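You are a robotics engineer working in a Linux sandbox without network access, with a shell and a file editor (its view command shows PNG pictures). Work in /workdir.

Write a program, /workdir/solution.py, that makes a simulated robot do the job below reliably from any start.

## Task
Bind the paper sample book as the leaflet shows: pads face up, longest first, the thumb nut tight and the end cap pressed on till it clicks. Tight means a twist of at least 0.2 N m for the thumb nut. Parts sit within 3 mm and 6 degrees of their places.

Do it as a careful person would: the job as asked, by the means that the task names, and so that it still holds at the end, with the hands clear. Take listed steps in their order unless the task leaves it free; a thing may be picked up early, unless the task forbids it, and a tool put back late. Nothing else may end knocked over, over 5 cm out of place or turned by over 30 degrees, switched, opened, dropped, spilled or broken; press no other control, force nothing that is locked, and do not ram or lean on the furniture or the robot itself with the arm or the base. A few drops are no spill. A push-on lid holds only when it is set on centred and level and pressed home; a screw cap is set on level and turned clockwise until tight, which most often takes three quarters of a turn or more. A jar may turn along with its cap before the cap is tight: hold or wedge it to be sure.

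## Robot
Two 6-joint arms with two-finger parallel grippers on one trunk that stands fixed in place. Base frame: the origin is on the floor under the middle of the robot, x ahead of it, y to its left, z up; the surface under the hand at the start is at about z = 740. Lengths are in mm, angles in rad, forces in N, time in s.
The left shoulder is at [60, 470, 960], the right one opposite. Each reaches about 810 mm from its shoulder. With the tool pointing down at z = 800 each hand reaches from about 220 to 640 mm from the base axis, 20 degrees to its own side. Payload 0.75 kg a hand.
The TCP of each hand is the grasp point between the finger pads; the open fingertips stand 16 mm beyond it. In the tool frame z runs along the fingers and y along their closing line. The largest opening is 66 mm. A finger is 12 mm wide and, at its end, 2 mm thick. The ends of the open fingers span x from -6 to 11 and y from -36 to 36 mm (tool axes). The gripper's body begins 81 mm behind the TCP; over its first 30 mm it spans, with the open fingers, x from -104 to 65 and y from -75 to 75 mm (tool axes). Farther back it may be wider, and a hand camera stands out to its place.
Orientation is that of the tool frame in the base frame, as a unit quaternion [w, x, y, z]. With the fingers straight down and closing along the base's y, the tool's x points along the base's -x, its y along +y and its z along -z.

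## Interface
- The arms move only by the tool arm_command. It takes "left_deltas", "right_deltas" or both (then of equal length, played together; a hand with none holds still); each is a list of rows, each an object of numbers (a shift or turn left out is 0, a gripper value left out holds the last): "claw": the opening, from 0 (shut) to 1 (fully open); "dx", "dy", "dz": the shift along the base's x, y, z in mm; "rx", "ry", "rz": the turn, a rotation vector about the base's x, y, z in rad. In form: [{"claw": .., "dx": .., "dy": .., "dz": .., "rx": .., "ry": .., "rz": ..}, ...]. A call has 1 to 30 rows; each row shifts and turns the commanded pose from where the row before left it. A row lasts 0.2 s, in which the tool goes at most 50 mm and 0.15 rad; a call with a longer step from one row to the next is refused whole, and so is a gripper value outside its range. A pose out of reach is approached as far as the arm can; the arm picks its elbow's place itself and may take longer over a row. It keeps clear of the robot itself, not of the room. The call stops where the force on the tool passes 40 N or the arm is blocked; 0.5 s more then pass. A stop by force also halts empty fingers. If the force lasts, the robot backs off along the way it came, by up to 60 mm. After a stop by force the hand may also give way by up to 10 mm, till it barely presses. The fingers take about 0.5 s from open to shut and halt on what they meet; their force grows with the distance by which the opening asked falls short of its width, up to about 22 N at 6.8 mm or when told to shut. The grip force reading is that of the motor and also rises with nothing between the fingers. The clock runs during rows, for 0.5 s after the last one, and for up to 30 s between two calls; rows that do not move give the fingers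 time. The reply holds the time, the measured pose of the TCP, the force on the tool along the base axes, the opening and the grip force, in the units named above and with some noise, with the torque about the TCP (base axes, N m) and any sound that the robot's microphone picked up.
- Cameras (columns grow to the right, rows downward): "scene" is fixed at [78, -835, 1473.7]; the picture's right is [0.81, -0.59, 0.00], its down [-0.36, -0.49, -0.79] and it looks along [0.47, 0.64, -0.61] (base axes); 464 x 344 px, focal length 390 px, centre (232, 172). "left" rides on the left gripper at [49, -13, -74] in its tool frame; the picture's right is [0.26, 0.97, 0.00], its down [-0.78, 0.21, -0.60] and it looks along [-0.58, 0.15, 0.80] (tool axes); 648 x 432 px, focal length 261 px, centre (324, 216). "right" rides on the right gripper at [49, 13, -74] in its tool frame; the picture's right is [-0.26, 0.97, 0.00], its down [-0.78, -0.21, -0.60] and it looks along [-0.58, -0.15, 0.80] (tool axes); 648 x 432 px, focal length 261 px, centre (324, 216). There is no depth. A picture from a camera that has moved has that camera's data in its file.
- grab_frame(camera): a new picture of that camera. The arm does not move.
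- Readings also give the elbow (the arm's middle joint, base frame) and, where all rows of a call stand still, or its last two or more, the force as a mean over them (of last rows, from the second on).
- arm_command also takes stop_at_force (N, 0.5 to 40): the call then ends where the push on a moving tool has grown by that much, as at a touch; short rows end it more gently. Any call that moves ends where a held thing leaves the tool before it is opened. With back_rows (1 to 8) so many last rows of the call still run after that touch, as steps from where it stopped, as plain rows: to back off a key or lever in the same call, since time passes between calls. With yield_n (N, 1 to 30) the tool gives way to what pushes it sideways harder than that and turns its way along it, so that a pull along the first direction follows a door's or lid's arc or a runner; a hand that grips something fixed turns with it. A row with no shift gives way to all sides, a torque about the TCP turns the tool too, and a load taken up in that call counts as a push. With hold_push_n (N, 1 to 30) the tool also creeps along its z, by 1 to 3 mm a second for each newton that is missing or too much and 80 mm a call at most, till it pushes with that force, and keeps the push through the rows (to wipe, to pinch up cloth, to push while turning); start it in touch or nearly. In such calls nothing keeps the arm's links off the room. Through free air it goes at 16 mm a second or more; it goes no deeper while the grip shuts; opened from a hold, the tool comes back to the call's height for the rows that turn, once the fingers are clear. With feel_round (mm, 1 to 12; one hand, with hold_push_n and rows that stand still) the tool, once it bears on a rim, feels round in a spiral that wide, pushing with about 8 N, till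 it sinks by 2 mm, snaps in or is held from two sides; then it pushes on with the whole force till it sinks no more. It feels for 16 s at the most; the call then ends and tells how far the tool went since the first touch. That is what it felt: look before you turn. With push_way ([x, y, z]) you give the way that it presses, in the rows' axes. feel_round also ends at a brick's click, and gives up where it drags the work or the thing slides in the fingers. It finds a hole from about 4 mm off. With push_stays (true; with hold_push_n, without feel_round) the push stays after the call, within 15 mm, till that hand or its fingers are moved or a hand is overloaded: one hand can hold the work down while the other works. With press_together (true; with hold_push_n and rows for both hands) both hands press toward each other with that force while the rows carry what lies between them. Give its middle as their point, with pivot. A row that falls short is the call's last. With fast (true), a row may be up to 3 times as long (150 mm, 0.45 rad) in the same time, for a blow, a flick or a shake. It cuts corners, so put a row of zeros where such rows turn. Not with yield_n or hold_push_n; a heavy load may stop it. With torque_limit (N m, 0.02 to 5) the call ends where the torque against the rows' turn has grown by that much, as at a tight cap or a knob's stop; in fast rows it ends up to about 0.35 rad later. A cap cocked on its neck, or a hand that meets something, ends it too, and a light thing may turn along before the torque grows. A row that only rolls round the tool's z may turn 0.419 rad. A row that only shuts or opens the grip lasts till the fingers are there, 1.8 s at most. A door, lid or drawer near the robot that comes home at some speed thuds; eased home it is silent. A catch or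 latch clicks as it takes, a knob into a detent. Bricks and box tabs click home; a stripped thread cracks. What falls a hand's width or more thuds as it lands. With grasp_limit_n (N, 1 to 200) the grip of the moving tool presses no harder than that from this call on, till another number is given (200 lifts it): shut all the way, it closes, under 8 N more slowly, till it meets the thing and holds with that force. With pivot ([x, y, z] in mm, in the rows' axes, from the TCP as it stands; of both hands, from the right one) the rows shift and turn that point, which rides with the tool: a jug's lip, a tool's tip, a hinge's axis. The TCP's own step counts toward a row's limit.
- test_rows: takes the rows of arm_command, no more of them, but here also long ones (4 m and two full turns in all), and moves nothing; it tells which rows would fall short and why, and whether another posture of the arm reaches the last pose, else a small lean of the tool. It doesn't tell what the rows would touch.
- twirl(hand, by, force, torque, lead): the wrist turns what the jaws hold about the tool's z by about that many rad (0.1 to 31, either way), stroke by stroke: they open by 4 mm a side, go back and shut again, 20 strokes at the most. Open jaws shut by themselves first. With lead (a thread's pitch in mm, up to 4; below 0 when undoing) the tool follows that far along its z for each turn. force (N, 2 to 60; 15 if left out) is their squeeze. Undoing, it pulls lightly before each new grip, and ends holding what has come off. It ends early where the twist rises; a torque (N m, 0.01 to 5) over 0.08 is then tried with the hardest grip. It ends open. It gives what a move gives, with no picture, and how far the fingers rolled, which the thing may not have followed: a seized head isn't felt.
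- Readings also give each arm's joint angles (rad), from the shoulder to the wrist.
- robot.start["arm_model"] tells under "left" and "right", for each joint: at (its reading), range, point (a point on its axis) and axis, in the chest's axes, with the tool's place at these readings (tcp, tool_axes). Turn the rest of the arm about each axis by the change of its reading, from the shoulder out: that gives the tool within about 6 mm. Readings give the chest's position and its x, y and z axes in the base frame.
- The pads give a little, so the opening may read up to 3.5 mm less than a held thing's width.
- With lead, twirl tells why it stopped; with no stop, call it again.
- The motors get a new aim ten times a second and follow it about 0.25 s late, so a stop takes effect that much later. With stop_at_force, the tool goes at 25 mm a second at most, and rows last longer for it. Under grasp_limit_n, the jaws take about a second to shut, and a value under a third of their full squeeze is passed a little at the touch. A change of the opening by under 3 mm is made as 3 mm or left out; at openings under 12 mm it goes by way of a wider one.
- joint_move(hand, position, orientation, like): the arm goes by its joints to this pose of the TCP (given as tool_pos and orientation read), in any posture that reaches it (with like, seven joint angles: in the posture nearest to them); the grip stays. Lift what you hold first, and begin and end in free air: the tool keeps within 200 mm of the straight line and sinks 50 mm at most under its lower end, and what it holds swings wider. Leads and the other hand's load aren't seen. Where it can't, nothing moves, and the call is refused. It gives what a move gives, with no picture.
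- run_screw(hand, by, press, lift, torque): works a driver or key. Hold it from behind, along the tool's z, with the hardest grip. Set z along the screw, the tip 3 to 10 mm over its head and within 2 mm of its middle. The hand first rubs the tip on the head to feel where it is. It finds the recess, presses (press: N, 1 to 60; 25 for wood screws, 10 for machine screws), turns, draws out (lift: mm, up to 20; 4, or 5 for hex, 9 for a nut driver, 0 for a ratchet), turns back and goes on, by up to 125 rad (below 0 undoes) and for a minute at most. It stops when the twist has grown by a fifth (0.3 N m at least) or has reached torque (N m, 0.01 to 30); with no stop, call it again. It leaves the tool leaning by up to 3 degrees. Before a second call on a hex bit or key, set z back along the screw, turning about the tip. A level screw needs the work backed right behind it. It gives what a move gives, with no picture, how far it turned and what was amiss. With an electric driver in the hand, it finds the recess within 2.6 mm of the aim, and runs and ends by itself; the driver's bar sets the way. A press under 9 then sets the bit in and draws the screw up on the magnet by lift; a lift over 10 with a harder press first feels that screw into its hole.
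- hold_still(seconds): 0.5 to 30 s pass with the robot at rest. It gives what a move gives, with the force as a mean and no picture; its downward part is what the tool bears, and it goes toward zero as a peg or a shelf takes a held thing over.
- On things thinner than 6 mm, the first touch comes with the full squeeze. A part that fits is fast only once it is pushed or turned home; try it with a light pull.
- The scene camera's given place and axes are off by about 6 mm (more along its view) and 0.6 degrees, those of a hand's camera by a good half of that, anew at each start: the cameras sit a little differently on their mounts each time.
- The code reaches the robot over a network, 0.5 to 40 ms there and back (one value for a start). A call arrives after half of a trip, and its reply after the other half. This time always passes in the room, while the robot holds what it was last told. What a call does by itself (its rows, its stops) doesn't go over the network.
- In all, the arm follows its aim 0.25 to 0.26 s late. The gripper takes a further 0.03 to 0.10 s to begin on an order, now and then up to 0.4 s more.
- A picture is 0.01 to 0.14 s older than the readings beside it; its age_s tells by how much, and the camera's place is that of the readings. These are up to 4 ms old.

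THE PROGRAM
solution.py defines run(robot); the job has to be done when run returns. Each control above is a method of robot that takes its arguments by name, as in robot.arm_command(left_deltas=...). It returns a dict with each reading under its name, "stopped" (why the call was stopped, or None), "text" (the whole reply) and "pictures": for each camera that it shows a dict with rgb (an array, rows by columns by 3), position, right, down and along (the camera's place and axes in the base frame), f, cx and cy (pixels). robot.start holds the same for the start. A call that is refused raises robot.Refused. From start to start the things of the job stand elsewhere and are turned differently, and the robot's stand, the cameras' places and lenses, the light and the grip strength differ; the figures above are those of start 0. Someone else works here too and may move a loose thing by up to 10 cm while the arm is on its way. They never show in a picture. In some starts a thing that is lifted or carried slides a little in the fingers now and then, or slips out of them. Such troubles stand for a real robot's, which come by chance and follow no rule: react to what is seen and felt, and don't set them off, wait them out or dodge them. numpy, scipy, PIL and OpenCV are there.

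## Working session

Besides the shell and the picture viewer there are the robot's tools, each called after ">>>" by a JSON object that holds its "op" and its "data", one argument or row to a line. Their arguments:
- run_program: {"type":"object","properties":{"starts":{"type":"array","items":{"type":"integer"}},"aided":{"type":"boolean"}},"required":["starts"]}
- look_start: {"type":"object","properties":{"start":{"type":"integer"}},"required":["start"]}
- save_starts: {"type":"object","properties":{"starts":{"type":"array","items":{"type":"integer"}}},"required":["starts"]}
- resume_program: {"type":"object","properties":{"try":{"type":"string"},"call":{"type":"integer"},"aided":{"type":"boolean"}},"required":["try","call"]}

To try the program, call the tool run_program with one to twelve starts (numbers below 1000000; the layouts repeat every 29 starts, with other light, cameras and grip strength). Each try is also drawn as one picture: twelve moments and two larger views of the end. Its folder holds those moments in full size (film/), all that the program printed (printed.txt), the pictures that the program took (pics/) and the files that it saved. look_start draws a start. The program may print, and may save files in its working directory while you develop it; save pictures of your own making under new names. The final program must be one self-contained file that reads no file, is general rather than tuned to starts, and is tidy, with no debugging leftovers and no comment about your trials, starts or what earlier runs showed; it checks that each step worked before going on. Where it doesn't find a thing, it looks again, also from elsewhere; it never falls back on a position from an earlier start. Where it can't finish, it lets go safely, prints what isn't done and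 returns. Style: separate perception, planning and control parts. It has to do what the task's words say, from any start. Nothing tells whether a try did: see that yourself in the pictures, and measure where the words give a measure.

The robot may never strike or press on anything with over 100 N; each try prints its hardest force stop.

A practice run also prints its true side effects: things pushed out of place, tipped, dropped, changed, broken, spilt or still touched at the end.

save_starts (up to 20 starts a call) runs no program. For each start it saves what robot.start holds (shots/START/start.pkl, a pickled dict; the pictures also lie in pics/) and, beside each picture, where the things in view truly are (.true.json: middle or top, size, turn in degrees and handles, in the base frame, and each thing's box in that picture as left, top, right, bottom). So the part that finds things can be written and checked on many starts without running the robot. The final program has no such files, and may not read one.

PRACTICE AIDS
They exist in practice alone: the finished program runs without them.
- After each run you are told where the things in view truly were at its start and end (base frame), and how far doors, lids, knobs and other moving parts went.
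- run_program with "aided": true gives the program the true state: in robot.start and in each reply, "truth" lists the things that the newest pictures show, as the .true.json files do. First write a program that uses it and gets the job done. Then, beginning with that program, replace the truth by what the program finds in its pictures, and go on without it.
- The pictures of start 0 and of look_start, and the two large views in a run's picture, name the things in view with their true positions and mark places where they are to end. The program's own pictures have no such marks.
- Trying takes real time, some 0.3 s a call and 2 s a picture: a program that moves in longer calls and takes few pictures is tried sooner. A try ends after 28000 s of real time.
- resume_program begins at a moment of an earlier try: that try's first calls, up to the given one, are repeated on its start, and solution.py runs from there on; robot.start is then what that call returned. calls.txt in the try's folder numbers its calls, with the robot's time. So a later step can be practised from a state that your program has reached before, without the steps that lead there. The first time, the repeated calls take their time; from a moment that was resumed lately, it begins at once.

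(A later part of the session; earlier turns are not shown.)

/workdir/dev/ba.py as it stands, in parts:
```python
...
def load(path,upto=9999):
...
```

```bash
mkdir -p /workdir/src && cd /workdir/src && cat > p10_geometry.py <<'EOF'
import cv2
import numpy as np
from scipy.spatial.transform import Rotation

# =============================================================================
# Geometry.  Lengths in mm, angles in rad, poses as 4 x 4 matrices.
# =============================================================================

UP = np.array([0.0, 0.0, 1.0])


def rotation(vector):
    return cv2.Rodrigues(np.asarray(vector, float))[0]


def pose(turn=None, place=(0.0, 0.0, 0.0)):
    T = np.eye(4)
    if turn is not None:
        T[:3, :3] = turn
    T[:3, 3] = place
    return T


def shift(x=0.0, y=0.0, z=0.0):
    return pose(None, (x, y, z))


def spin(axis, angle):
    """Turn(s) about coordinate axis 0, 1 or 2; angle may be an array."""
    angle = np.asarray(angle, float)
    T = np.zeros(angle.shape + (4, 4))
    i, j = (axis + 1) % 3, (axis + 2) % 3
    T[..., axis, axis] = T[..., 3, 3] = 1.0
    T[..., i, i] = T[..., j, j] = np.cos(angle)
    T[..., j, i] = np.sin(angle)
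    T[..., i, j] = -T[..., j, i]
    return T


def level(x, y, z, yaw):
    return shift(x, y, z) @ spin(2, yaw)


def inverse(T):
    out = np.zeros_like(T)
    R = np.swapaxes(T[..., :3, :3], -1, -2)
    out[..., :3, :3] = R
    out[..., :3, 3] = -(R @ T[..., :3, 3:])[..., 0]
    out[..., 3, 3] = 1.0
    return out


def carry(T, points):
    return points @ T[:3, :3].T + T[:3, 3]


def heading(T):
    return np.arctan2(T[..., 1, 0], T[..., 0, 0])


def slope(T):
    """Angle between a pose's z axis and the vertical."""
    return float(np.arccos(np.clip(T[2, 2], -1.0, 1.0)))


def wrap(angle):
    return (angle + np.pi) % (2 * np.pi) - np.pi


def unit(v):
    return v / np.maximum(np.linalg.norm(v, axis=-1, keepdims=True), 1e-9)


def difference(A, B):
    """Shift and rotation vector, in the base's axes, that take pose B to pose A."""
    turn = Rotation.from_matrix(A[:3, :3] @ B[:3, :3].T).as_rotvec()
    return np.r_[A[:3, 3] - B[:3, 3], turn]


def nudged(T, step):
    """Inverse of difference: pose T shifted and turned in the base's axes."""
    return pose(rotation(step[3:]) @ T[:3, :3], T[:3, 3] + step[:3])


def blend(A, B, share):
    return nudged(A, difference(B, A) * share)


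def skew(v):
    return np.array([[0.0, -v[2], v[1]], [v[2], 0.0, -v[0]], [-v[1], v[0], 0.0]])


class Chain:
    """Kinematics of one arm: waist, shoulder, elbow and a roll-pitch-roll wrist.

    Joint angles are those of the right arm; the left arm's readings are mirrored into them.
    """

    JOINTS = [0, 1, 3, 4, 5, 6]

    def __init__(self, model, chest):
        points = np.array(model["point"])[self.JOINTS] + [0.0, 0.0, chest[2]]
        mirror = np.sign(model["axis"][0][2])
        self.signs = np.array([mirror, 1, 1, mirror, 1, mirror])
        self.limits = np.array(model["range"])[self.JOINTS]
        self.shoulder = points[1]
        upper = points[2] - points[1]
        self.upper = np.linalg.norm(upper)
        self.fore = np.linalg.norm(points[4] - points[2])
        self.hand = np.linalg.norm(np.array(model["tcp"]) + [0.0, 0.0, chest[2]] - points[4])
        at = self.angles(model["at"])
        outward = upper[0] * np.cos(at[0]) + upper[1] * np.sin(at[0])
        self.crook = np.arctan2(outward, upper[2]) - at[1]

    def angles(self, reading):
        return np.array(reading)[self.JOINTS] * self.signs

    def frames(self, q, base=None, longer=(0.0, 0.0)):
        """Frames of the six joints and of the tool."""
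        T = shift(*self.shoulder) if base is None else base
        upper = self.upper + longer[0]
        links = (None, None, shift(upper * np.sin(self.crook), 0, upper * np.cos(self.crook)),
                 shift(z=self.fore + longer[1]), None, None)
        out = []
        for link, axis, angle in zip(links, (2, 1, 1, 2, 1, 2), np.moveaxis(q, -1, 0)):
            T = (T if link is None else T @ link) @ spin(axis, angle)
            out.append(T)
        return out + [T @ shift(z=self.hand)]

    def tool(self, q):
        return self.frames(q)[-1]

    @staticmethod
    def jacobian(frames, point):
        axes = np.array([F[:3, k] for F, k in zip(frames, (2, 1, 1, 2, 1, 2))])
        arms = point - np.array([F[:3, 3] for F in frames[:6]])
        return np.vstack([np.cross(axes, arms).T, axes.T])

    def solve(self, T):
        """Elbow-up joint angles for tool pose(s) T, and how much reach (mm) is left over."""
        wrist = T[..., :3, 3] - self.hand * T[..., :3, 2] - self.shoulder
        a, b = self.upper, self.fore
        span = np.linalg.norm(wrist, axis=-1)
        d = np.clip(span, 50.0, a + b - 0.01)
        bend = np.arccos((d * d - a * a - b * b) / (2 * a * b))
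        lift = np.arctan2(b * np.sin(bend), a + b * np.cos(bend))
        waist = np.arctan2(wrist[..., 1], wrist[..., 0])
        shoulder = np.arctan2(np.hypot(wrist[..., 0], wrist[..., 1]), wrist[..., 2]) - lift - self.crook
        elbow = bend + self.crook
        W = inverse(spin(2, waist) @ spin(1, shoulder + elbow)) @ T
        q = np.stack([waist, shoulder, elbow, np.arctan2(W[..., 1, 2], W[..., 0, 2]),
                      np.arccos(np.clip(W[..., 2, 2], -1, 1)), np.arctan2(W[..., 2, 1], -W[..., 2, 0])], axis=-1)
        return q, a + b - span
EOF
cd /workdir/dev && cat > rec.py <<'EOF'


import pickle as _pickle, time as _time
class Recorder:
    """Development only: logs every call."""
    def __init__(s,robot):
        s._r=robot; s.start=robot.start; s.Refused=robot.Refused; s.log=[('start',{},robot.start,0.)]
    def __getattr__(s,name):
        f=getattr(s._r,name)
        def call(**kw):
            r=f(**kw); s.log.append((name,kw,r,_time.process_time())); return r
        return call
    def save(s): _pickle.dump(s.log,open('log.pkl','wb'))
EOF
cat > e3.py <<'EOF'
def qT(r,h):
    q=r[h+'_orientation'];return pose(Rotation.from_quat([q[1],q[2],q[3],q[0]]).as_matrix(),r[h+'_tool_pos'])
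DOWN=pose(np.diag([-1.,1,-1]))
def run(robot):
    np.set_printoptions(linewidth=200,suppress=True,precision=1)
    R=Recorder(robot);H=('left','right')
    C={h:Chain(robot.start['arm_model'][h],robot.start['chest position']) for h in H}
    cmd={h:pose(DOWN[:3,:3],robot.start[h+'_tool_pos']) for h in H}
    data=[]
    def row(h,T):
        d=difference(T,cmd[h]);cmd[h]=T;return dict(zip(('dx','dy','dz','rx','ry','rz'),map(float,d)))
    def show(tag,r,hs=H):
        for h in hs:
            q=C[h].angles(r[h+'_joint angles']);qc=C[h].solve(cmd[h])[0];qm=C[h].solve(qT(r,h))[0]
            data.append((tag,h,q,qc,qm,r[h+'_force'],r[h+'_ft_torque']))
            print(tag,h,'e',(qc-qm)*1000,'err',qT(r,h)[:3,3]-cmd[h][:3,3],'F',r[h+'_force'],r['stopped'],r['time_s'])
    def goq(qs,tag,n=None,still=1):
        q0={h:C[h].solve(cmd[h])[0] for h in qs}
        n=n or int(max(max(np.abs(qs[h]-q0[h])[:3].sum()/.07,np.abs(qs[h]-q0[h]).sum()/.14) for h in qs))+2
        rows={h:[row(h,C[h].tool(q0[h]+(qs[h]-q0[h])*i/n)) for i in range(1,n+1)]+[{'dx':0}]*still for h in qs}
        for i in range(0,n+still,30): r=R.arm_command(**{h+'_deltas':rows[h][i:i+30] for h in qs})
        show(tag,r,tuple(qs));return r
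    rng=np.random.default_rng(3)
    k=0
    while k<12:
        rad=rng.uniform(330,598);lean=rng.uniform(0,.8)*(k%3>0);dirn=rng.uniform(-1.6,1.6);z=rng.uniform(930,1080)
        T=spin(2,dirn)@spin(1,-lean)@spin(2,-dirn)@DOWN@spin(2,rng.uniform(-1,1))
        T[:3,3]=C['right'].shoulder+[rad,0,z-960]+200*T[:3,2]
        q,m=C['right'].solve(T)
        if m<6 or q[4]<.3 or abs(q[3])>1.5 or T[2,3]<815: continue
        k+=1;qs={'left':q*[-1,1,1,-1,1,-1]-[.1,0,0,0,0,0],'right':q+[.1,0,0,0,0,0]}
        d=np.array([.03,-.06,.05,.04,.05,.04])
        goq({h:qs[h]+d for h in H},'t')
        goq({h:qs[h] for h in H},'a',2,2)
        goq({h:qs[h]+d for h in H},'b',2,2)
    h='right'
    T=shift(330,-560,830)@DOWN
    goq({h:C[h].solve(T)[0]},'pre')
    r=R.test_rows(right_deltas=[{'dx':900}]);print(r)
    r=R.test_rows(right_deltas=[{'dx':5}]);print(r)
    r=R.arm_command(right_deltas=[row(h,shift(z=-10)@cmd[h]) for i in range(12)],stop_at_force=8);print(r['text']);show('stop',r,(h,))
    r=R.test_rows(right_deltas=[{'dx':900}]);print(r)
    r=R.arm_command(right_deltas=[{'dx':0}]*3);show('zero',r,(h,));print(r[h+'_tool_pos'])
    r=R.arm_command(right_deltas=[{'dz':20}]*3+[{'dx':0}]);show('up60',r,(h,));print(r[h+'_tool_pos'])
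    r=R.joint_move(hand=h,position=[330,-560,830],orientation=[0,0,1,0]);cmd[h]=T;print(r['text']);show('jm',r,(h,))
    r=R.arm_command(right_deltas=[{'dx':0}]*3);show('zero',r,(h,))
    r=R.arm_command(right_deltas=[row(h,shift(z=-10)@cmd[h]) for i in range(10)]+[{'dx':0}]);show('press',r,(h,));print(r[h+'_tool_pos'])
    for i in range(3):
        r=R.arm_command(right_deltas=[row(h,shift(z=-10)@cmd[h]),{'dx':0}]);show('press',r,(h,));print(r[h+'_tool_pos'])
    r=R.arm_command(right_deltas=[row(h,shift(z=26)@cmd[h]) for i in range(5)]+[{'dx':0}]);show('up',r,(h,))
    r=R.twirl(hand=h,by=3,force=10);print(r['text']);show('twirl',r,(h,))
    r=R.arm_command(right_deltas=[{'dx':0}]*3);show('zero',r,(h,))
    _pickle.dump(data,open('data.pkl','wb'));R.save()
EOF
cat ../src/p10_geometry.py rec.py e3.py > ../solution.py; cd .. && python3 - <<'EOF'
import pickle,numpy as np
exec(open('solution.py').read())
st=pickle.load(open('shots/0/start.pkl','rb'))
for h in ('left','right'):
    C=Chain(st['arm_model'][h],st['chest position']);q=C.angles(st['arm_model'][h]['at'])
    print(C.tool(q).round(3),st[h+'_tool_pos'],C.solve(C.tool(q)),q,C.crook)
EOF
```

```text
[[-1.000000e+00  2.000000e-03 -9.000000e-03  3.389360e+02]
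 [ 2.000000e-03  1.000000e+00  1.200000e-02  1.023810e+02]
 [ 9.000000e-03  1.200000e-02 -1.000000e+00  1.003914e+03]
 [ 0.000000e+00  0.000000e+00  0.000000e+00  1.000000e+00]] [338.9, 102.5, 1004.1] (array([-9.21710000e-01,  3.72630000e-01,  1.24512000e+00, -2.30975735e-18,
        1.53868000e+00, -9.19440000e-01]), np.float64(81.46771803858405)) [-0.92171  0.37263  1.24512 -0.       1.53868 -0.91944] 0.1959515331157956
[[-1.00000e+00 -3.00000e-03 -5.00000e-03  2.91490e+02]
 [-3.00000e-03  1.00000e+00 -9.00000e-03 -2.01398e+02]
 [ 5.00000e-03 -9.00000e-03 -1.00000e+00  1.12371e+03]
 [ 0.00000e+00  0.00000e+00  0.00000e+00  1.00000e+00]] [291.8, -201.1, 1123.6] (array([ 0.86062,  0.01361,  1.34146, -0.00209,  1.79664,  0.85696]), np.float64(96.69198383833009)) [ 0.86062  0.01361  1.34146 -0.00209  1.79664  0.85696] 0.19585262723901847
```

>>> {"op": "run_program", "data": {
  "starts": [0,5,7,9],
  "aided": true
}}

```text
start 0: the program ran to its end; ended at 116 s after 54 calls; force stops 4, the hardest at 51 N; side effects: none; picture: runs/007_start0/film.png
truly, at the start (base frame, mm): sample book stand middle [445.0, -105.0, 797.0], turned 80.0 degrees; white sample pad middle [470.0, 132.0, 755.0], turned -74.0 degrees; pink sample pad middle [675.0, -292.0, 755.0], turned -92.0 degrees; yellow sample pad middle [506.0, -299.0, 755.0], turned -86.0 degrees; blue sample pad middle [553.0, 151.0, 755.0], turned -79.0 degrees; green sample pad middle [387.0, 113.0, 755.0], turned -74.0 degrees; orange sample pad middle [590.0, -295.0, 755.0], turned -92.0 degrees; purple sample pad middle [582.0, 341.0, 755.0], turned -96.0 degrees; cream sample pad middle [457.0, -491.0, 755.0], turned -93.0 degrees; red sample pad middle [751.0, 317.0, 755.0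], turned -95.0 degrees; cover board middle [666.0, 329.0, 754.0], turned -95.0 degrees; clamp plate middle [548.0, -567.0, 743.0], turned -32.0 degrees; thumb nut middle [603.0, -182.0, 747.0], turned 75.0 degrees; end cap middle [425.0, -283.0, 748.0], turned -155.0 degrees; slat rest middle [470.0, 132.0, 746.0], turned -77.0 degrees
truly, at the end (base frame, mm): sample book stand middle [445.0, -105.0, 797.0], turned 80.0 degrees; white sample pad middle [470.0, 132.0, 755.0], turned -74.0 degrees; pink sample pad middle [675.0, -292.0, 755.0], turned -92.0 degrees; yellow sample pad middle [506.0, -299.0, 755.0], turned -86.0 degrees; blue sample pad middle [553.0, 151.0, 755.0], turned -79.0 degrees; green sample pad middle [387.0, 113.0, 755.0], turned -74.0 degrees; orange sample pad middle [590.0, -295.0, 755.0], turned -92.0 degrees; purple sample pad middle [582.0, 341.0, 755.0], turned -96.0 degrees; cream sample pad middle [457.0, -491.0, 755.0], turned -93.0 degrees; red sample pad middle [751.0, 317.0, 755.0], turned -95.0 degrees; cover board middle [666.0, 329.0, 754.0], turned -95.0 degrees; clamp plate middle [548.0, -567.0, 743.0], turned -32.0 degrees; thumb nut middle [603.0, -182.0, 747.0], turned 75.0 degrees; end cap middle [425.0, -283.0, 748.0], turned -155.0 degrees; slat rest middle [666.0, 329.0, 746.0], turned -98.0 degrees; slat rest middle [542.0, -493.0, 746.0], turned -91.0 degrees
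.8 -29.9  -7.3   0.2  -0.7   5.7] err [-7.1  1.8 -9.8] F [-0.7, 0.2, -9.8] None 102.4
press right e [  -1.7  103.6   -3.     9.8 -101.3  -28.4] err [ 0.5 -0.6 29.2] F [-2.5, 1.9, 3.2] stopped in row 10 (right hand): the force on the tool passed its limit at 51 N (the readings are from after the stop); the commanded pose is now the measured one 104.8
[330.5, -560.6, 759.2]
press right e [  -0.4  139.6   -9.5    5.9 -125.1  -41.7] err [ 1.1 -0.8 38.7] F [1.9, 1.9, 6.4] stopped in row 2 (right hand): the force on the tool passed its limit at 40 N (the readings are from after the stop); the commanded pose is now the measured one 106.1
[331.1, -560.8, 758.7]
press right e [  -0.5  179.5  -19.3    5.2 -147.   -61.1] err [ 1.7 -0.9 49. ] F [2.3, 1.3, 6.5] stopped in row 2 (right hand): the force on the tool passed its limit at 40 N (the readings are from after the stop); the commanded pose is now the measured one 107.4
[331.7, -560.9, 759.0]
press right e [  -0.2  219.   -30.6    0.4 -167.5  -76.6] err [ 2.2 -0.7 59.1] F [2.9, 0.9, 6.6] stopped in row 2 (right hand): the force on the tool passed its limit at 40 N (the readings are from after the stop); the commanded pose is now the measured one 108.5
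[332.2, -560.7, 759.1]
up right e [  -1.1  132.3   62.     2.4 -193.8  -68.6] err [ 0.1 -0.1 51.4] F [0.6, 0.6, -9.1] None 110.2
time_s: 115.0
left_tool_pos: [604.7, 318.0, 903.2]
left_orientation: [0.299, 0.466, 0.81, -0.193]
left_force: [0.3, -0.7, -0.5]
left_mean force: [-0.34, -0.18, -0.03]
left_ft_torque: [0.04, -0.04, 0.07]
left_grip_width: 66.0
left_grasp_force: 0.1
left_joint angles: [0.07, 0.576, 0.0, 1.431, 0.817, 0.892, -1.428]
left_elbow: [273.0, 454.9, 1178.9]
right_tool_pos: [330.8, -561.0, 883.3]
right_orientation: [0.002, 0.032, 0.999, -0.001]
right_force: [-0.5, 0.3, -7.5]
right_mean force: [0.84, 0.69, -6.51]
right_ft_torque: [-0.11, -0.34, -0.03]
right_grip_width: 0.0
right_grasp_force: 12.3
right_joint angles: [-0.323, -0.049, 0.0, 2.262, 0.0, 0.927, -0.258]
right_elbow: [101.9, -484.1, 1263.0]
chest position: [0.2, 0.2, 960.0]
chest axes: [[1.0, 0.0, 0.0], [0.0, 1.0, 0.0], [0.0, 0.0, 1.0]]
stops so far: 4, the hardest at 51 N
fingers rolled: 0.0
strokes: 0
stopped: the jaws are shut, and hold nothing
twirl right e [   1.9  136.    65.5    1.  -197.2  -62.7] err [ 0.8 -1.  53.3] F [-0.5, 0.3, -7.5] the jaws are shut, and hold nothing 115.0
zero right e [   2.   135.8   66.6    1.  -198.   -62.6] err [ 1.  -1.1 53.5] F [-0.8, 0.6, -6.8] None 116.1

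start 5: the program ran to its end; ended at 118 s after 54 calls; force stops 3, the hardest at 59 N; side effects: none; picture: runs/007_start5/film.png
truly, at the start (base frame, mm): sample book stand middle [420.0, -56.0, 797.0], turned 18.0 degrees; white sample pad middle [572.0, 114.0, 755.0], turned -91.0 degrees; pink sample pad middle [660.0, -265.0, 755.0], turned -102.0 degrees; yellow sample pad middle [492.0, -241.0, 755.0], turned -96.0 degrees; blue sample pad middle [657.0, 108.0, 755.0], turned -96.0 degrees; green sample pad middle [488.0, 120.0, 755.0], turned -91.0 degrees; orange sample pad middle [576.0, -253.0, 755.0], turned -102.0 degrees; purple sample pad middle [486.0, 259.0, 755.0], turned -88.0 degrees; cream sample pad middle [602.0, -459.0, 755.0], turned -97.0 degrees; red sample pad middle [656.0, 259.0, 755.0], turned -87.0 degrees; cover board middle [571.0, 259.0, 754.0], turned -87.0 degrees; clamp plate middle [768.0, -468.0, 755.0], turned 30.0 degrees; thumb nut middle [393.0, 55.0, 747.0], turned -43.0 degrees; end cap middle [661.0, -66.0, 748.0], turned -118.0 degrees; slat rest middle [572.0, 114.0, 746.0], turned -94.0 degrees; slat rest middle [571.0, 259.0, 746.0], turned -90.0 degrees
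truly, at the end (base frame, mm): sample book stand middle [420.0, -56.0, 797.0], turned 18.0 degrees; white sample pad middle [572.0, 114.0, 755.0], turned -91.0 degrees; pink sample pad middle [660.0, -265.0, 755.0], turned -102.0 degrees; yellow sample pad middle [492.0, -241.0, 755.0], turned -96.0 degrees; blue sample pad middle [657.0, 108.0, 755.0], turned -96.0 degrees; green sample pad middle [488.0, 120.0, 755.0], turned -91.0 degrees; orange sample pad middle [576.0, -253.0, 755.0], turned -102.0 degrees; purple sample pad middle [486.0, 259.0, 755.0], turned -88.0 degrees; cream sample pad middle [602.0, -459.0, 755.0], turned -97.0 degrees; red sample pad middle [656.0, 259.0, 755.0], turned -87.0 degrees; cover board middle [571.0, 259.0, 754.0], turned -87.0 degrees; clamp plate middle [768.0, -468.0, 755.0], turned 30.0 degrees; thumb nut middle [393.0, 55.0, 747.0], turned -43.0 degrees; end cap middle [661.0, -66.0, 748.0], turned -118.0 degrees; slat rest middle [571.0, 259.0, 746.0], turned -90.0 degrees; slat rest middle [572.0, 114.0, 746.0], turned -94.0 degrees
, 0.0], [0.0, 0.0, 1.0]]
jm right e [  1.8 -29.8 -13.7   1.1   9.9   1. ] err [ -7.7   1.9 -11. ] F [-0.5, -1.8, -11.4] None 102.2
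zero right e [  0.4 -29.  -12.7   3.9   8.8  -2.5] err [ -7.4   1.8 -10.6] F [0.1, -1.7, -10.9] None 103.3
press right e [  3.6  97.9  -5.8   3.1 -83.3 -29.2] err [ 1.3 -1.8 27.2] F [0.2, 1.4, 7.1] stopped in row 10 (right hand): the force on the tool passed its limit at 59 N (the readings are from after the stop); the commanded pose is now the measured one 105.8
[331.3, -561.8, 757.2]
press right e [   2.8  135.   -11.8    5.  -109.9  -43.6] err [ 1.8 -1.9 37.1] F [1.9, 1.4, 7.6] stopped in row 2 (right hand): the force on the tool passed its limit at 40 N (the readings are from after the stop); the commanded pose is now the measured one 107.1
[331.8, -561.9, 757.1]
press right e [   2.8  175.2  -23.1    4.4 -130.6  -63.3] err [ 2.  -1.9 47.3] F [1.8, 2.7, 7.5] stopped in row 2 (right hand): the force on the tool passed its limit at 42 N (the readings are from after the stop); the commanded pose is now the measured one 108.2
[332.0, -561.9, 757.3]
press right e [   3.1  211.9  -34.7    7.4 -145.   -79.7] err [ 2.8 -2.5 56.6] F [-12.6, 6.3, 34.4] None 109.2
[332.8, -562.5, 756.6]
up right e [   0.3  105.    45.8    3.2 -152.1  -59.8] err [-0.3 -0.5 39.8] F [1.0, 0.7, -10.6] None 110.9
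time_s: 116.8
left_tool_pos: [605.6, 317.7, 903.3]
left_orientation: [0.299, 0.463, 0.812, -0.193]
left_force: [0.8, -0.5, -0.7]
left_mean force: [-0.01, -0.36, 0.11]
left_ft_torque: [0.08, -0.04, 0.03]
left_grip_width: 66.0
left_grasp_force: 0.1
left_joint angles: [0.072, 0.578, 0.0, 1.428, 0.815, 0.892, -1.419]
left_elbow: [272.9, 455.0, 1179.0]
right_tool_pos: [331.1, -561.6, 872.5]
right_orientation: [0.002, 0.027, 1.0, -0.003]
right_force: [-0.2, -0.2, -6.0]
right_mean force: [-0.58, -0.2, -7.33]
right_ft_torque: [-0.06, -0.36, -0.02]
right_grip_width: 0.0
right_grasp_force: 24.8
right_joint angles: [-0.323, -0.023, 0.0, 2.276, -0.005, 0.885, -0.267]
right_elbow: [110.0, -486.9, 1260.9]
chest position: [-0.1, 0.0, 960.0]
chest axes: [[1.0, 0.0, 0.0], [0.0, 1.0, 0.0], [0.0, 0.0, 1.0]]
stops so far: 3, the hardest at 59 N
fingers rolled: 0.0
strokes: 0
stopped: the jaws are shut, and hold nothing
twirl right e [   0.9  110.5   50.6    5.9 -155.5  -56.8] err [ 1.1 -1.6 42.5] F [-0.2, -0.2, -6.0] the jaws are shut, and hold nothing 116.8
zero right e [   1.   110.4   51.6    5.9 -156.4  -54.7] err [ 1.3 -1.7 42.7] F [-0.5, -1.6, -6.4] None 118.0

start 7: the program ran to its end; ended at 119 s after 54 calls; force stops 3, the hardest at 48 N; side effects: none; picture: runs/007_start7/film.png
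truly, at the start (base frame, mm): sample book stand middle [483.0, -128.0, 797.0], turned -92.0 degrees; white sample pad middle [544.0, 98.0, 755.0], turned -73.0 degrees; pink sample pad middle [583.0, -330.0, 755.0], turned -99.0 degrees; yellow sample pad middle [413.0, -317.0, 755.0], turned -93.0 degrees; blue sample pad middle [627.0, 118.0, 755.0], turned -78.0 degrees; green sample pad middle [462.0, 78.0, 755.0], turned -73.0 degrees; orange sample pad middle [498.0, -323.0, 755.0], turned -99.0 degrees; purple sample pad middle [367.0, 282.0, 755.0], turned -98.0 degrees; cream sample pad middle [452.0, -482.0, 755.0], turned -94.0 degrees; red sample pad middle [534.0, 251.0, 755.0], turned -97.0 degrees; cover board middle [451.0, 267.0, 754.0], turned -97.0 degrees; clamp plate middle [553.0, -638.0, 743.0], turned 160.0 degrees; thumb nut middle [595.0, -183.0, 747.0], turned 69.0 degrees; slat rest middle [498.0, -323.0, 746.0], turned -95.0 degrees; slat rest middle [544.0, 98.0, 746.0], turned -76.0 degrees; slat rest middle [537.0, -485.0, 746.0], turned -92.0 degrees
truly, at the end (base frame, mm): sample book stand middle [483.0, -128.0, 797.0], turned -92.0 degrees; white sample pad middle [544.0, 98.0, 755.0], turned -73.0 degrees; pink sample pad middle [583.0, -330.0, 755.0], turned -99.0 degrees; yellow sample pad middle [413.0, -317.0, 755.0], turned -93.0 degrees; blue sample pad middle [627.0, 118.0, 755.0], turned -78.0 degrees; green sample pad middle [462.0, 78.0, 755.0], turned -73.0 degrees; orange sample pad middle [498.0, -323.0, 755.0], turned -99.0 degrees; purple sample pad middle [367.0, 282.0, 755.0], turned -98.0 degrees; cream sample pad middle [452.0, -482.0, 755.0], turned -94.0 degrees; red sample pad middle [534.0, 251.0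, 755.0], turned -97.0 degrees; cover board middle [451.0, 267.0, 754.0], turned -97.0 degrees; clamp plate middle [553.0, -638.0, 743.0], turned 160.0 degrees; thumb nut middle [595.0, -183.0, 747.0], turned 69.0 degrees; slat rest middle [451.0, 267.0, 746.0], turned -100.0 degrees; slat rest middle [537.0, -485.0, 746.0], turned -92.0 degrees; slat rest middle [544.0, 98.0, 746.0], turned -76.0 degrees
.0], [0.0, 1.0, 0.0], [0.0, 0.0, 1.0]]
jm right e [  2.2 -32.7 -12.   -0.8   8.6   2.9] err [ -7.6   2.  -11.5] F [-0.6, -1.3, -12.1] None 102.7
zero right e [  0.6 -31.6 -11.    1.9   7.2  -0.9] err [ -7.3   2.  -11. ] F [0.8, -0.9, -11.0] None 103.8
press right e [  0.9  93.1  -7.5   0.  -79.3  -7.2] err [ 0.7 -0.5 25.6] F [-2.6, 1.1, 6.7] stopped in row 11 (right hand): the force on the tool passed its limit at 48 N (the readings are from after the stop); the commanded pose is now the measured one 106.4
[330.7, -560.5, 755.6]
press right e [   4.5  130.2  -12.1  -11.6 -109.3  -13.1] err [ 1.2 -0.7 35.7] F [-1.9, 1.4, 4.5] stopped in row 2 (right hand): the force on the tool passed its limit at 40 N (the readings are from after the stop); the commanded pose is now the measured one 107.8
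[331.2, -560.7, 755.7]
press right e [   6.6  168.7  -20.4  -20.3 -134.3  -21.1] err [ 1.6 -0.7 45.8] F [-2.4, 2.1, 5.5] stopped in row 2 (right hand): the force on the tool passed its limit at 40 N (the readings are from after the stop); the commanded pose is now the measured one 109.0
[331.6, -560.7, 755.8]
press right e [   7.2  203.5  -27.6  -18.7 -157.5  -31.8] err [ 2.3 -1.3 55.1] F [-7.9, 4.5, 37.2] None 109.9
[332.3, -561.3, 755.1]
up right e [   7.5   94.5   48.7  -14.9 -153.2  -20.9] err [-0.1  0.2 37.5] F [1.2, 0.7, -10.5] None 111.6
time_s: 117.6
left_tool_pos: [604.0, 320.5, 902.4]
left_orientation: [0.295, 0.465, 0.813, -0.19]
left_force: [0.0, -0.6, -0.2]
left_mean force: [0.16, 0.16, -0.41]
left_ft_torque: [-0.06, 0.0, 0.03]
left_grip_width: 66.1
left_grasp_force: 0.0
left_joint angles: [0.068, 0.574, 0.0, 1.431, 0.803, 0.895, -1.417]
left_elbow: [272.9, 456.0, 1178.9]
right_tool_pos: [330.8, -561.2, 869.2]
right_orientation: [0.0, 0.02, 1.0, 0.003]
right_force: [7.6, -3.4, -6.3]
right_mean force: [6.96, -2.85, -5.36]
right_ft_torque: [0.1, 0.31, 0.03]
right_grip_width: 0.0
right_grasp_force: 25.9
right_joint angles: [-0.33, -0.014, 0.0, 2.278, 0.009, 0.881, -0.295]
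right_elbow: [113.1, -488.1, 1260.9]
chest position: [0.0, -0.1, 960.1]
chest axes: [[1.0, 0.0, 0.0], [0.0, 1.0, 0.0], [0.0, 0.0, 1.0]]
stops so far: 3, the hardest at 48 N
fingers rolled: 0.0
strokes: 0
stopped: the jaws are shut, and hold nothing
twirl right e [   7.1   99.6   49.8   -7.4 -151.2  -28.2] err [ 0.8 -1.2 39.2] F [7.6, -3.4, -6.3] the jaws are shut, and hold nothing 117.6
zero right e [   7.    99.6   50.3   -7.4 -151.7  -28.3] err [ 0.9 -1.2 39.3] F [7.4, -2.2, -6.0] None 118.7

start 9: the program ran to its end; ended at 117 s after 54 calls; force stops 2, the hardest at 60 N; side effects: none; picture: runs/007_start9/film.png
truly, at the start (base frame, mm): sample book stand middle [439.0, -43.0, 797.0], turned 162.0 degrees; white sample pad middle [590.0, 162.0, 755.0], turned -87.0 degrees; pink sample pad middle [552.0, -212.0, 755.0], turned -68.0 degrees; yellow sample pad middle [398.0, -286.0, 755.0], turned -62.0 degrees; blue sample pad middle [675.0, 162.0, 755.0], turned -92.0 degrees; green sample pad middle [505.0, 161.0, 755.0], turned -87.0 degrees; orange sample pad middle [475.0, -249.0, 755.0], turned -68.0 degrees; purple sample pad middle [447.0, 341.0, 755.0], turned -74.0 degrees; cream sample pad middle [421.0, -447.0, 755.0], turned -98.0 degrees; red sample pad middle [612.0, 382.0, 755.0], turned -73.0 degrees; cover board middle [530.0, 362.0, 754.0], turned -73.0 degrees; clamp plate middle [667.0, -145.0, 743.0], turned 69.0 degrees; thumb nut middle [600.0, -44.0, 747.0], turned 24.0 degrees; end cap middle [595.0, 23.0, 748.0], turned -102.0 degrees; slat rest middle [475.0, -249.0, 746.0], turned -64.0 degrees
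truly, at the end (base frame, mm): sample book stand middle [439.0, -43.0, 797.0], turned 162.0 degrees; white sample pad middle [590.0, 162.0, 755.0], turned -87.0 degrees; pink sample pad middle [552.0, -212.0, 755.0], turned -68.0 degrees; yellow sample pad middle [398.0, -286.0, 755.0], turned -62.0 degrees; blue sample pad middle [675.0, 162.0, 755.0], turned -92.0 degrees; green sample pad middle [505.0, 161.0, 755.0], turned -87.0 degrees; orange sample pad middle [475.0, -249.0, 755.0], turned -68.0 degrees; purple sample pad middle [447.0, 341.0, 755.0], turned -74.0 degrees; cream sample pad middle [421.0, -447.0, 755.0], turned -98.0 degrees; red sample pad middle [612.0, 382.0, 755.0], turned -73.0 degrees; cover board middle [530.0, 362.0, 754.0], turned -73.0 degrees; clamp plate middle [667.0, -145.0, 743.0], turned 69.0 degrees; thumb nut middle [600.0, -44.0, 747.0], turned 24.0 degrees; end cap middle [595.0, 23.0, 748.0], turned -102.0 degrees; slat rest middle [530.0, 362.0, 746.0], turned -76.0 degrees; slat rest middle [590.0, 162.0, 746.0], turned -90.0 degrees
 angles: [-0.325, 0.115, 0.0, 2.342, 0.007, 0.719, -0.332]
right_elbow: [149.1, -500.0, 1250.8]
chest position: [-0.1, 0.0, 960.0]
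chest axes: [[1.0, 0.0, 0.0], [0.0, 1.0, 0.0], [0.0, 0.0, 1.0]]
jm right e [  2.9 -30.1 -13.7  -8.5  10.3  11.3] err [ -7.4   2.8 -11.1] F [-3.3, 1.2, -10.3] None 102.2
zero right e [  2.8 -27.  -12.6  -8.4   6.   11.2] err [ -7.3   2.8 -10. ] F [-1.0, 0.5, -11.1] None 103.3
press right e [  5.4  91.4  -5.5 -11.7 -77.1   4. ] err [ 1.6 -1.1 25.4] F [-2.4, 2.6, 12.4] stopped in row 11 (right hand): the force on the tool passed its limit at 55 N (the readings are from after the stop); the commanded pose is now the measured one 106.0
[331.6, -561.1, 755.4]
press right e [  4.1 128.2 -14.8 -10.  -93.7 -20.8] err [ 2.5 -1.2 34.8] F [-8.8, 3.8, 38.1] None 106.9
[332.5, -561.2, 754.8]
press right e [   3.   167.3  -21.1   -9.7 -126.5  -34.2] err [ 2.5 -0.9 45.3] F [-2.3, 3.1, 7.8] stopped in row 2 (right hand): the force on the tool passed its limit at 60 N (the readings are from after the stop); the commanded pose is now the measured one 107.7
[332.5, -560.9, 755.3]
press right e [   4.5  203.   -27.4  -12.5 -152.1  -38.2] err [ 3.4 -1.4 55. ] F [-9.9, 4.0, 36.3] None 108.7
[333.4, -561.4, 755.0]
up right e [   3.9   96.6   44.4   -5.9 -146.6  -26.3] err [-0.4 -0.1 37.1] F [-1.3, 1.8, -10.1] None 110.4
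time_s: 116.3
left_tool_pos: [605.2, 319.1, 900.9]
left_orientation: [0.298, 0.464, 0.811, -0.196]
left_force: [-0.7, 0.3, 1.0]
left_mean force: [-0.8, -0.1, 0.1]
left_ft_torque: [0.06, -0.05, 0.05]
left_grip_width: 65.9
left_grasp_force: 0.0
left_joint angles: [0.066, 0.583, 0.0, 1.429, 0.824, 0.895, -1.431]
left_elbow: [274.0, 455.9, 1178.0]
right_tool_pos: [331.7, -560.8, 869.9]
right_orientation: [0.003, 0.017, 1.0, 0.002]
right_force: [6.3, -2.0, -5.0]
right_mean force: [7.23, -2.41, -4.45]
right_ft_torque: [0.15, 0.26, -0.01]
right_grip_width: 0.0
right_grasp_force: 0.1
right_joint angles: [-0.326, -0.016, 0.0, 2.278, 0.007, 0.878, -0.298]
right_elbow: [112.0, -488.0, 1260.9]
chest position: [0.2, -0.0, 960.0]
chest axes: [[1.0, 0.0, 0.0], [0.0, 1.0, 0.0], [0.0, 0.0, 1.0]]
stops so far: 2, the hardest at 60 N
fingers rolled: 0.0
strokes: 0
stopped: the jaws are shut, and hold nothing
twirl right e [   4.7  102.8   48.9   -7.3 -147.2  -24.6] err [ 1.7 -0.8 39.9] F [6.3, -2.0, -5.0] the jaws are shut, and hold nothing 116.3
zero right e [   4.7  103.    49.    -7.3 -147.6  -24.6] err [ 1.7 -0.8 40. ] F [7.2, -3.2, -4.5] None 117.5
```

```bash
cd /workdir && stat -c '%y %n' runs/007_*/log.pkl runs/007_*/pics/000_scene.png runs/007_*/film.png; grep -v -E '^(left_|right_|chest|time_s)' runs/007_start0/printed.txt | cut -c1-330 | head -96
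```

```text
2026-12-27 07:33:09.238636323 +0000 runs/007_start0/log.pkl
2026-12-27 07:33:09.414636315 +0000 runs/007_start5/log.pkl
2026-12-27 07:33:08.310636365 +0000 runs/007_start7/log.pkl
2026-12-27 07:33:08.958636336 +0000 runs/007_start9/log.pkl
1970-01-01 00:00:00.000000000 +0000 runs/007_start0/pics/000_scene.png
1970-01-01 00:00:00.000000000 +0000 runs/007_start5/pics/000_scene.png
1970-01-01 00:00:00.000000000 +0000 runs/007_start7/pics/000_scene.png
1970-01-01 00:00:00.000000000 +0000 runs/007_start9/pics/000_scene.png
1970-01-01 00:00:00.000000000 +0000 runs/007_start0/film.png
1970-01-01 00:00:00.000000000 +0000 runs/007_start5/film.png
1970-01-01 00:00:00.000000000 +0000 runs/007_start7/film.png
1970-01-01 00:00:00.000000000 +0000 runs/007_start9/film.png
t left e [ -0.3  -6.8  12.4  10.4 -38.8  -6.5] err [-3.7 -1.   0.6] F [14.0, -2.9, -4.1] None 7.9
t right e [  6.   19.3  -5.1  -7.9 -13.7  10.5] err [-2.1 -1.   5.5] F [2.8, 1.3, 6.0] None 7.9
a left e [ -6.4  23.6  -5.6   6.5 -39.1 -19.3] err [-6.7  1.9  7.2] F [-11.8, 1.4, 3.1] None 9.3
a right e [  6.2  15.8 -11.  -10.7 -18.5  20.4] err [-5.9 -1.2  3.3] F [-7.0, 0.4, 2.7] None 9.3
b left e [  0.5  -7.1  11.8  14.5 -30.7  -8.3] err [-2.4 -2.   0.3] F [13.6, -2.1, -6.8] None 10.6
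b right e [  5.7 -12.1  -1.8   0.3 -10.8  10.3] err [-4.2 -2.4 -4.2] F [11.2, 0.6, -7.0] None 10.6
t left e [ -2.7  12.6  -4.2  29.1 -17.5 -32.6] err [-5.1 -1.7  2.6] F [-16.1, 0.8, 1.0] None 13.7
t right e [  7.4  14.4 -18.1 -18.8  -4.   29.3] err [-6.6 -1.6  0.5] F [-13.9, -2.3, 0.4] None 13.7
a left e [ -2.7  14.8  -7.9  15.2 -25.3 -27.8] err [-6.7  1.2  3.6] F [-14.8, 2.0, 2.1] None 15.1
a right e [  2.2  14.5 -18.5 -17.4  -9.4  16.6] err [-7.5  0.1  0.5] F [-12.9, -0.6, 1.7] None 15.1
b left e [ -1.5 -24.4  16.5  26.5 -19.  -29. ] err [-1.6 -2.  -8.4] F [15.9, -2.1, -4.6] None 16.4
b right e [  7.8 -19.4  -7.5 -13.1  -0.1  22.1] err [ -5.3  -2.3 -11.6] F [14.9, 0.8, -5.3] None 16.4
t left e [ -2.3 -12.7   6.7  12.6 -21.6 -26.7] err [-3.2  0.7 -5.8] F [13.6, -0.6, -1.0] None 19.9
t right e [  5.   -7.3 -10.   -0.9   2.7  10.6] err [-3.8 -2.8 -6.5] F [9.3, 1.1, 0.4] None 19.9
a left e [  0.5  17.4 -12.2   3.7 -22.2 -10.6] err [-6.3  0.6  3.3] F [-14.5, 2.1, 3.5] None 21.3
a right e [ -0.9  10.9 -22.1  -2.1  -5.2  -3.4] err [-7.6 -0.2 -1.9] F [-13.1, -1.2, 3.1] None 21.3
b left e [  1.  -21.3   8.4  18.5 -17.8 -17.1] err [-3.1 -1.7 -9.4] F [16.4, -1.3, -6.6] None 22.6
b right e [  3.6 -22.4  -8.1   5.5   5.8   6.1] err [ -4.3  -2.8 -13. ] F [13.7, 0.8, -6.6] None 22.6
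t left e [ -1.   -3.7   9.4   2.9 -19.6  -0.7] err [-2.2  0.1  0.8] F [-19.9, 0.5, -0.7] None 28.9
t right e [  4.3  17.1 -43.5  -0.4  17.1  -3.3] err [-4.4 -2.9 -3. ] F [-28.3, -4.3, -1.3] None 28.9
a left e [ -4.  -11.   28.3   2.  -41.9  -9.6] err [-3.1  2.2  2. ] F [-20.3, 2.5, 0.8] None 30.3
a right e [  2.9  15.6 -41.2  -6.   12.4   9.1] err [-5.1 -1.  -3.1] F [-29.5, -3.2, -0.4] None 30.3
b left e [  1.2 -37.   13.4  10.3 -26.5   0.9] err [ -6.6  -2.3 -16.9] F [-12.1, 0.5, -5.7] None 31.6
b right e [  7.  -33.3 -18.2   0.6   5.7   7.9] err [ -6.4  -4.9 -24.2] F [31.8, 3.0, -2.7] None 31.6
t left e [ -2.2 -26.1  17.   10.4 -31.8  -5.9] err [-2.7 -0.7 -6.5] F [17.0, -1.0, -1.9] None 37.6
t right e [  4.3 -20.2  -5.9  -3.9  -9.8   5.8] err [-5.4 -1.7 -9.9] F [15.7, 1.9, -2.5] None 37.6
a left e [-10.   10.    1.   11.1 -32.7 -16.9] err [-4.9  2.8  4.4] F [-14.3, 2.2, 1.5] None 38.9
a right e [  3.6  11.7 -14.2  -8.9 -18.3   5.5] err [-7.4 -0.7  1.2] F [-12.8, -1.5, 1.9] None 38.9
b left e [ -3.2 -26.5  16.2  14.4 -19.2  -7. ] err [-0.5 -1.1 -6.9] F [14.5, -2.4, -5.1] None 40.2
b right e [  7.7 -20.9  -0.4  -3.1  -8.7  13.1] err [-3.1 -3.  -8.8] F [14.9, 1.0, -4.3] None 40.2
t left e [ -3.    8.5  -4.4   1.  -26.7  -0.5] err [-5.7  1.3  2.5] F [-17.9, 1.8, 1.1] None 43.0
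t right e [  4.2  10.  -20.3  -2.3  -7.2   1.7] err [-6.4 -2.4 -1. ] F [-9.0, -2.0, 2.3] None 43.0
a left e [ -4.9   8.   -5.    6.1 -24.5  -7.3] err [-5.1  1.5  2.3] F [-16.4, 2.4, 2.4] None 44.3
a right e [  2.2  10.4 -21.7 -12.1 -11.3  10.2] err [-7.8  0.3 -1. ] F [-14.9, -1.2, 2.3] None 44.3
b left e [  0.6 -31.   12.4   8.3 -20.5  -4.9] err [ -3.5  -1.8 -12.4] F [19.6, -2.5, -4.7] None 45.6
b right e [  3.6 -29.6  -4.9   1.3  -3.4  10. ] err [ -5.   -2.6 -16.7] F [16.9, 1.6, -4.8] None 45.6
t left e [ -0.9   6.8  -6.4  10.3 -10.7 -11.1] err [-3.3 -1.3  1.8] F [-26.3, 1.7, -1.3] None 49.0
t right e [  3.7  15.8 -33.5  -3.3  10.    8.6] err [-5.3 -2.  -1.2] F [-21.5, -3.7, -1.5] None 49.0
a left e [ -6.   12.5 -12.2   3.4 -22.5  -8.7] err [-6.1  3.3  3.4] F [-23.4, 2.3, 0.8] None 50.3
a right e [  1.3  16.3 -37.1  -5.8   4.7   4.4] err [-7.3 -0.3 -1.8] F [-20.4, -2.2, 1.0] None 50.3
b left e [ -1.6 -41.2  26.   10.6 -27.3  -2. ] err [ -2.5  -1.  -14.5] F [25.8, -3.5, -2.7] None 51.6
b right e [  4.5 -28.5 -16.9   0.5  11.6  11.4] err [ -4.7  -3.1 -20.1] F [23.1, 2.3, -5.4] None 51.6
t left e [ -1.9 -34.6  19.2  23.9 -21.  -30.5] err [ -2.2  -1.  -15.9] F [26.3, -2.6, -2.1] None 54.6
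t right e [  2.6 -32.2  -4.9 -10.8  -1.6  20.6] err [ -3.9  -0.4 -20.5] F [11.0, 0.6, -3.9] None 54.6
a left e [ -3.8   6.7  -4.4  15.7 -14.5 -30.1] err [-4.4  1.2  0.5] F [-22.3, 2.8, 0.5] None 55.9
a right e [  2.4  13.7 -26.  -15.9   3.    8.8] err [-5.8  0.4 -2.5] F [-19.1, -0.2, 1.0] None 55.9
b left e [ -1.8 -37.3  20.5  26.2  -8.7 -30.4] err [  0.2  -2.1 -17.4] F [24.2, -1.8, -3.3] None 57.2
b right e [  7.4 -28.4  -7.  -11.6   4.7  20. ] err [ -3.3  -2.6 -19.2] F [21.3, 1.4, -3.9] None 57.2
t left e [ -2.1 -18.1  10.6  20.9 -31.7 -23.6] err [-4.3  1.1 -7.6] F [17.2, -0.5, -5.3] None 62.0
t right e [  2.8 -21.7  -3.1 -14.8 -14.3  18.3] err [ -6.5  -1.3 -12.1] F [13.7, 3.4, -4.5] None 62.0
a left e [ -2.4  14.8  -7.8  25.6 -21.9 -32.6] err [-5.6  0.6  2.6] F [-12.9, 1.5, 3.5] None 63.3
a right e [  2.4  16.2 -18.  -31.2 -14.8  28.5] err [-8.1  0.   0.5] F [-12.4, -0.1, 2.3] None 63.3
b left e [ -3.5 -18.8  10.7  41.8 -17.7 -39.4] err [-2.4 -1.2 -7.6] F [15.5, -1.1, -6.5] None 64.6
b right e [  5.8 -19.   -8.2 -17.8   1.4  29.1] err [ -5.3  -1.6 -11.5] F [10.6, -0.1, -5.8] None 64.6
t left e [  2.4  -9.1   4.5  -2.6 -14.5  -1.1] err [-2.3 -0.2 -2.1] F [13.1, -0.6, -4.9] None 68.6
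t right e [  0.1 -12.8  -6.7   6.4  -2.2   3.4] err [-4.7 -1.6 -5.9] F [11.4, 0.8, -6.7] None 68.6
a left e [ -0.9  21.6 -11.4  -1.1 -26.2  -1.4] err [-6.7  1.2  5.6] F [-13.3, 2.3, 4.1] None 69.9
a right e [ -4.2  21.4 -21.6   3.5 -12.4  -5.4] err [-8.2  0.2  3.4] F [-9.9, -0.3, 3.4] None 69.9
b left e [  8.6  -5.2   2.1   0.5 -15.5  10. ] err [-3.1 -2.8 -1.2] F [12.7, -1.3, -6.1] None 71.2
b right e [ -0.3 -15.7  -2.4   4.   -7.    4.5] err [-4.4 -1.  -6. ] F [12.2, -0.1, -6.9] None 71.2
t left e [  0.6 -13.5  -8.7  27.9 -12.7 -34.3] err [ -7.2  -1.3 -11. ] F [-1.4, -1.7, -8.5] None 73.8
t right e [  0.5 -19.2 -15.1 -16.8  -3.5  17.1] err [ -7.4   0.3 -14.1] F [2.0, 1.7, -6.9] None 73.8
a left e [ -8.3  22.6 -14.1  18.2  -6.  -35. ] err [-6.3  3.1  3.9] F [-11.5, 1.3, 0.3] None 75.1
a right e [  1.2  10.1 -13.4 -12.2  -5.8  13.9] err [-5.7 -0.5 -0.8] F [-12.6, -0.2, 2.0] None 75.1
b left e [ -2.3 -11.8   6.9  24.3  -3.7 -37.1] err [-0.7 -1.  -5.3] F [14.8, -0.4, -3.2] None 76.4
b right e [  4.2 -18.9  -4.1  -1.3   4.4  17.3] err [-1.6 -1.5 -9.4] F [13.5, 0.2, -4.6] None 76.4
t left e [ -1.1   4.5  -0.6 -19.9 -26.   29.6] err [-5.3  0.7 -0.2] F [-16.8, 2.2, 1.5] None 84.7
t right e [  3.8   4.1 -15.5   4.   -8.9  -3.3] err [-4.9 -2.2 -3.7] F [-16.5, -2.3, 1.1] None 84.7
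a left e [ -5.3   8.   -7.7  -8.1 -26.    6.5] err [-5.7  1.7  0.5] F [-17.2, 2.7, 1.2] None 86.0
a right e [ -0.7   2.9 -13.4   5.1 -11.   -4. ] err [-5.7  0.5 -3.8] F [-8.0, -0.9, 3.2] None 86.0
b left e [  0.8 -34.4  12.5 -11.4 -20.1  15. ] err [ -2.6  -0.9 -16.3] F [12.4, -2.0, -5.2] None 87.4
b right e [  4.3 -35.2   0.3   6.5  -4.1  -2. ] err [ -1.6  -2.8 -20.3] F [18.2, 2.7, -3.6] None 87.4
pre right e [  6.5  -6.1   1.4 -11.7 -21.3  23.1] err [-4.3  1.2 -1.4] F [11.8, -3.6, -4.4] None 93.9
{'stopped': None, 'text': 'right hand would fall short: row 1 (row 1: joint 2 at its end (1 is at the shoulder); short by 573.0 mm and 0.0 rad; no clear posture reaches the last pose from here)', 'right hand would fall short': 'row 1 (row 1: joint 2 at its end (1 is at the shoulder); short by 573.0 mm and 0.0 rad; no clear postu
{'stopped': None, 'text': 'every row is in reach', 'every row is in reach': '', 'truth': [{'name': 'sample book stand', 'centre': [445.0, -105.0, 797.0], 'size': [190.0, 70.0, 114.0], 'yaw': 80.0, 'tilt': 0, 'foot_top_z': [740.0, 854.0]}, {'name': 'white sample pad', 'centre': [470.0, 132.0, 755.0], 'size': [168.0, 48.0, 7.0], '
right joints allow a turn about the tool's z of: [3.316, -2.618]
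stopped in row 9 (right hand): the force on the tool changed by as much as was asked; the commanded pose now lies on the row's line, as far along as the tool got
stop right e [   8.9  184.5  -26.8   -7.2 -154.6   15.3] err [-2.6 -1.1 49.4] F [-2.6, 1.1, -1.4] stopped in row 9 (right hand): the force on the tool changed by as much as was asked; the commanded pose now lies on the row's line, as far along as the tool got 98.0
{'stopped': None, 'text': 'right hand would fall short: row 1 (row 1: joint 2 at its end (1 is at the shoulder); short by 575.0 mm and 0.0 rad; no clear posture reaches the last pose from here)', 'right hand would fall short': 'row 1 (row 1: joint 2 at its end (1 is at the shoulder); short by 575.0 mm and 0.0 rad; no clear postu
zero right e [   8.6  184.5  -26.1   -5.7 -157.3   13.7] err [-2.8 -1.1 49.5] F [-2.0, 1.1, -2.0] None 99.2
[327.2, -561.1, 759.5]
up60 right e [   5.6  359.5   -5.9   -9.9 -372.7   17.3] err [ -5.5   1.5 102.3] F [-0.9, 1.4, -10.2] None 100.5
[324.5, -558.5, 812.3]
jm right e [  2.1 -29.9  -9.5   0.2   1.4   5.9] err [ -7.6   1.9 -10.2] F [-1.0, -0.5, -9.9] None 101.3
zero right e [  1.8 -29.9  -7.3   0.2  -0.7   5.7] err [-7.1  1.8 -9.8] F [-0.7, 0.2, -9.8] None 102.4
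press right e [  -1.7  103.6   -3.     9.8 -101.3  -28.4] err [ 0.5 -0.6 29.2] F [-2.5, 1.9, 3.2] stopped in row 10 (right hand): the force on the tool passed its limit at 51 N (the readings are from after the stop); the commanded pose is now the measured one 104.8
[330.5, -560.6, 759.2]
press right e [  -0.4  139.6   -9.5    5.9 -125.1  -41.7] err [ 1.1 -0.8 38.7] F [1.9, 1.9, 6.4] stopped in row 2 (right hand): the force on the tool passed its limit at 40 N (the readings are from after the stop); the commanded pose is now the measured one 106.1
[331.1, -560.8, 758.7]
press right e [  -0.5  179.5  -19.3    5.2 -147.   -61.1] err [ 1.7 -0.9 49. ] F [2.3, 1.3, 6.5] stopped in row 2 (right hand): the force on the tool passed its limit at 40 N (the readings are from after the stop); the commanded pose is now the measured one 107.4
[331.7, -560.9, 759.0]
press right e [  -0.2  219.   -30.6    0.4 -167.5  -76.6] err [ 2.2 -0.7 59.1] F [2.9, 0.9, 6.6] stopped in row 2 (right hand): the force on the tool passed its limit at 40 N (the readings are from after the stop); the commanded pose is now the measured one 108.5
[332.2, -560.7, 759.1]
up right e [  -1.1  132.3   62.     2.4 -193.8  -68.6] err [ 0.1 -0.1 51.4] F [0.6, 0.6, -9.1] None 110.2
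stops so far: 4, the hardest at 51 N
fingers rolled: 0.0
```

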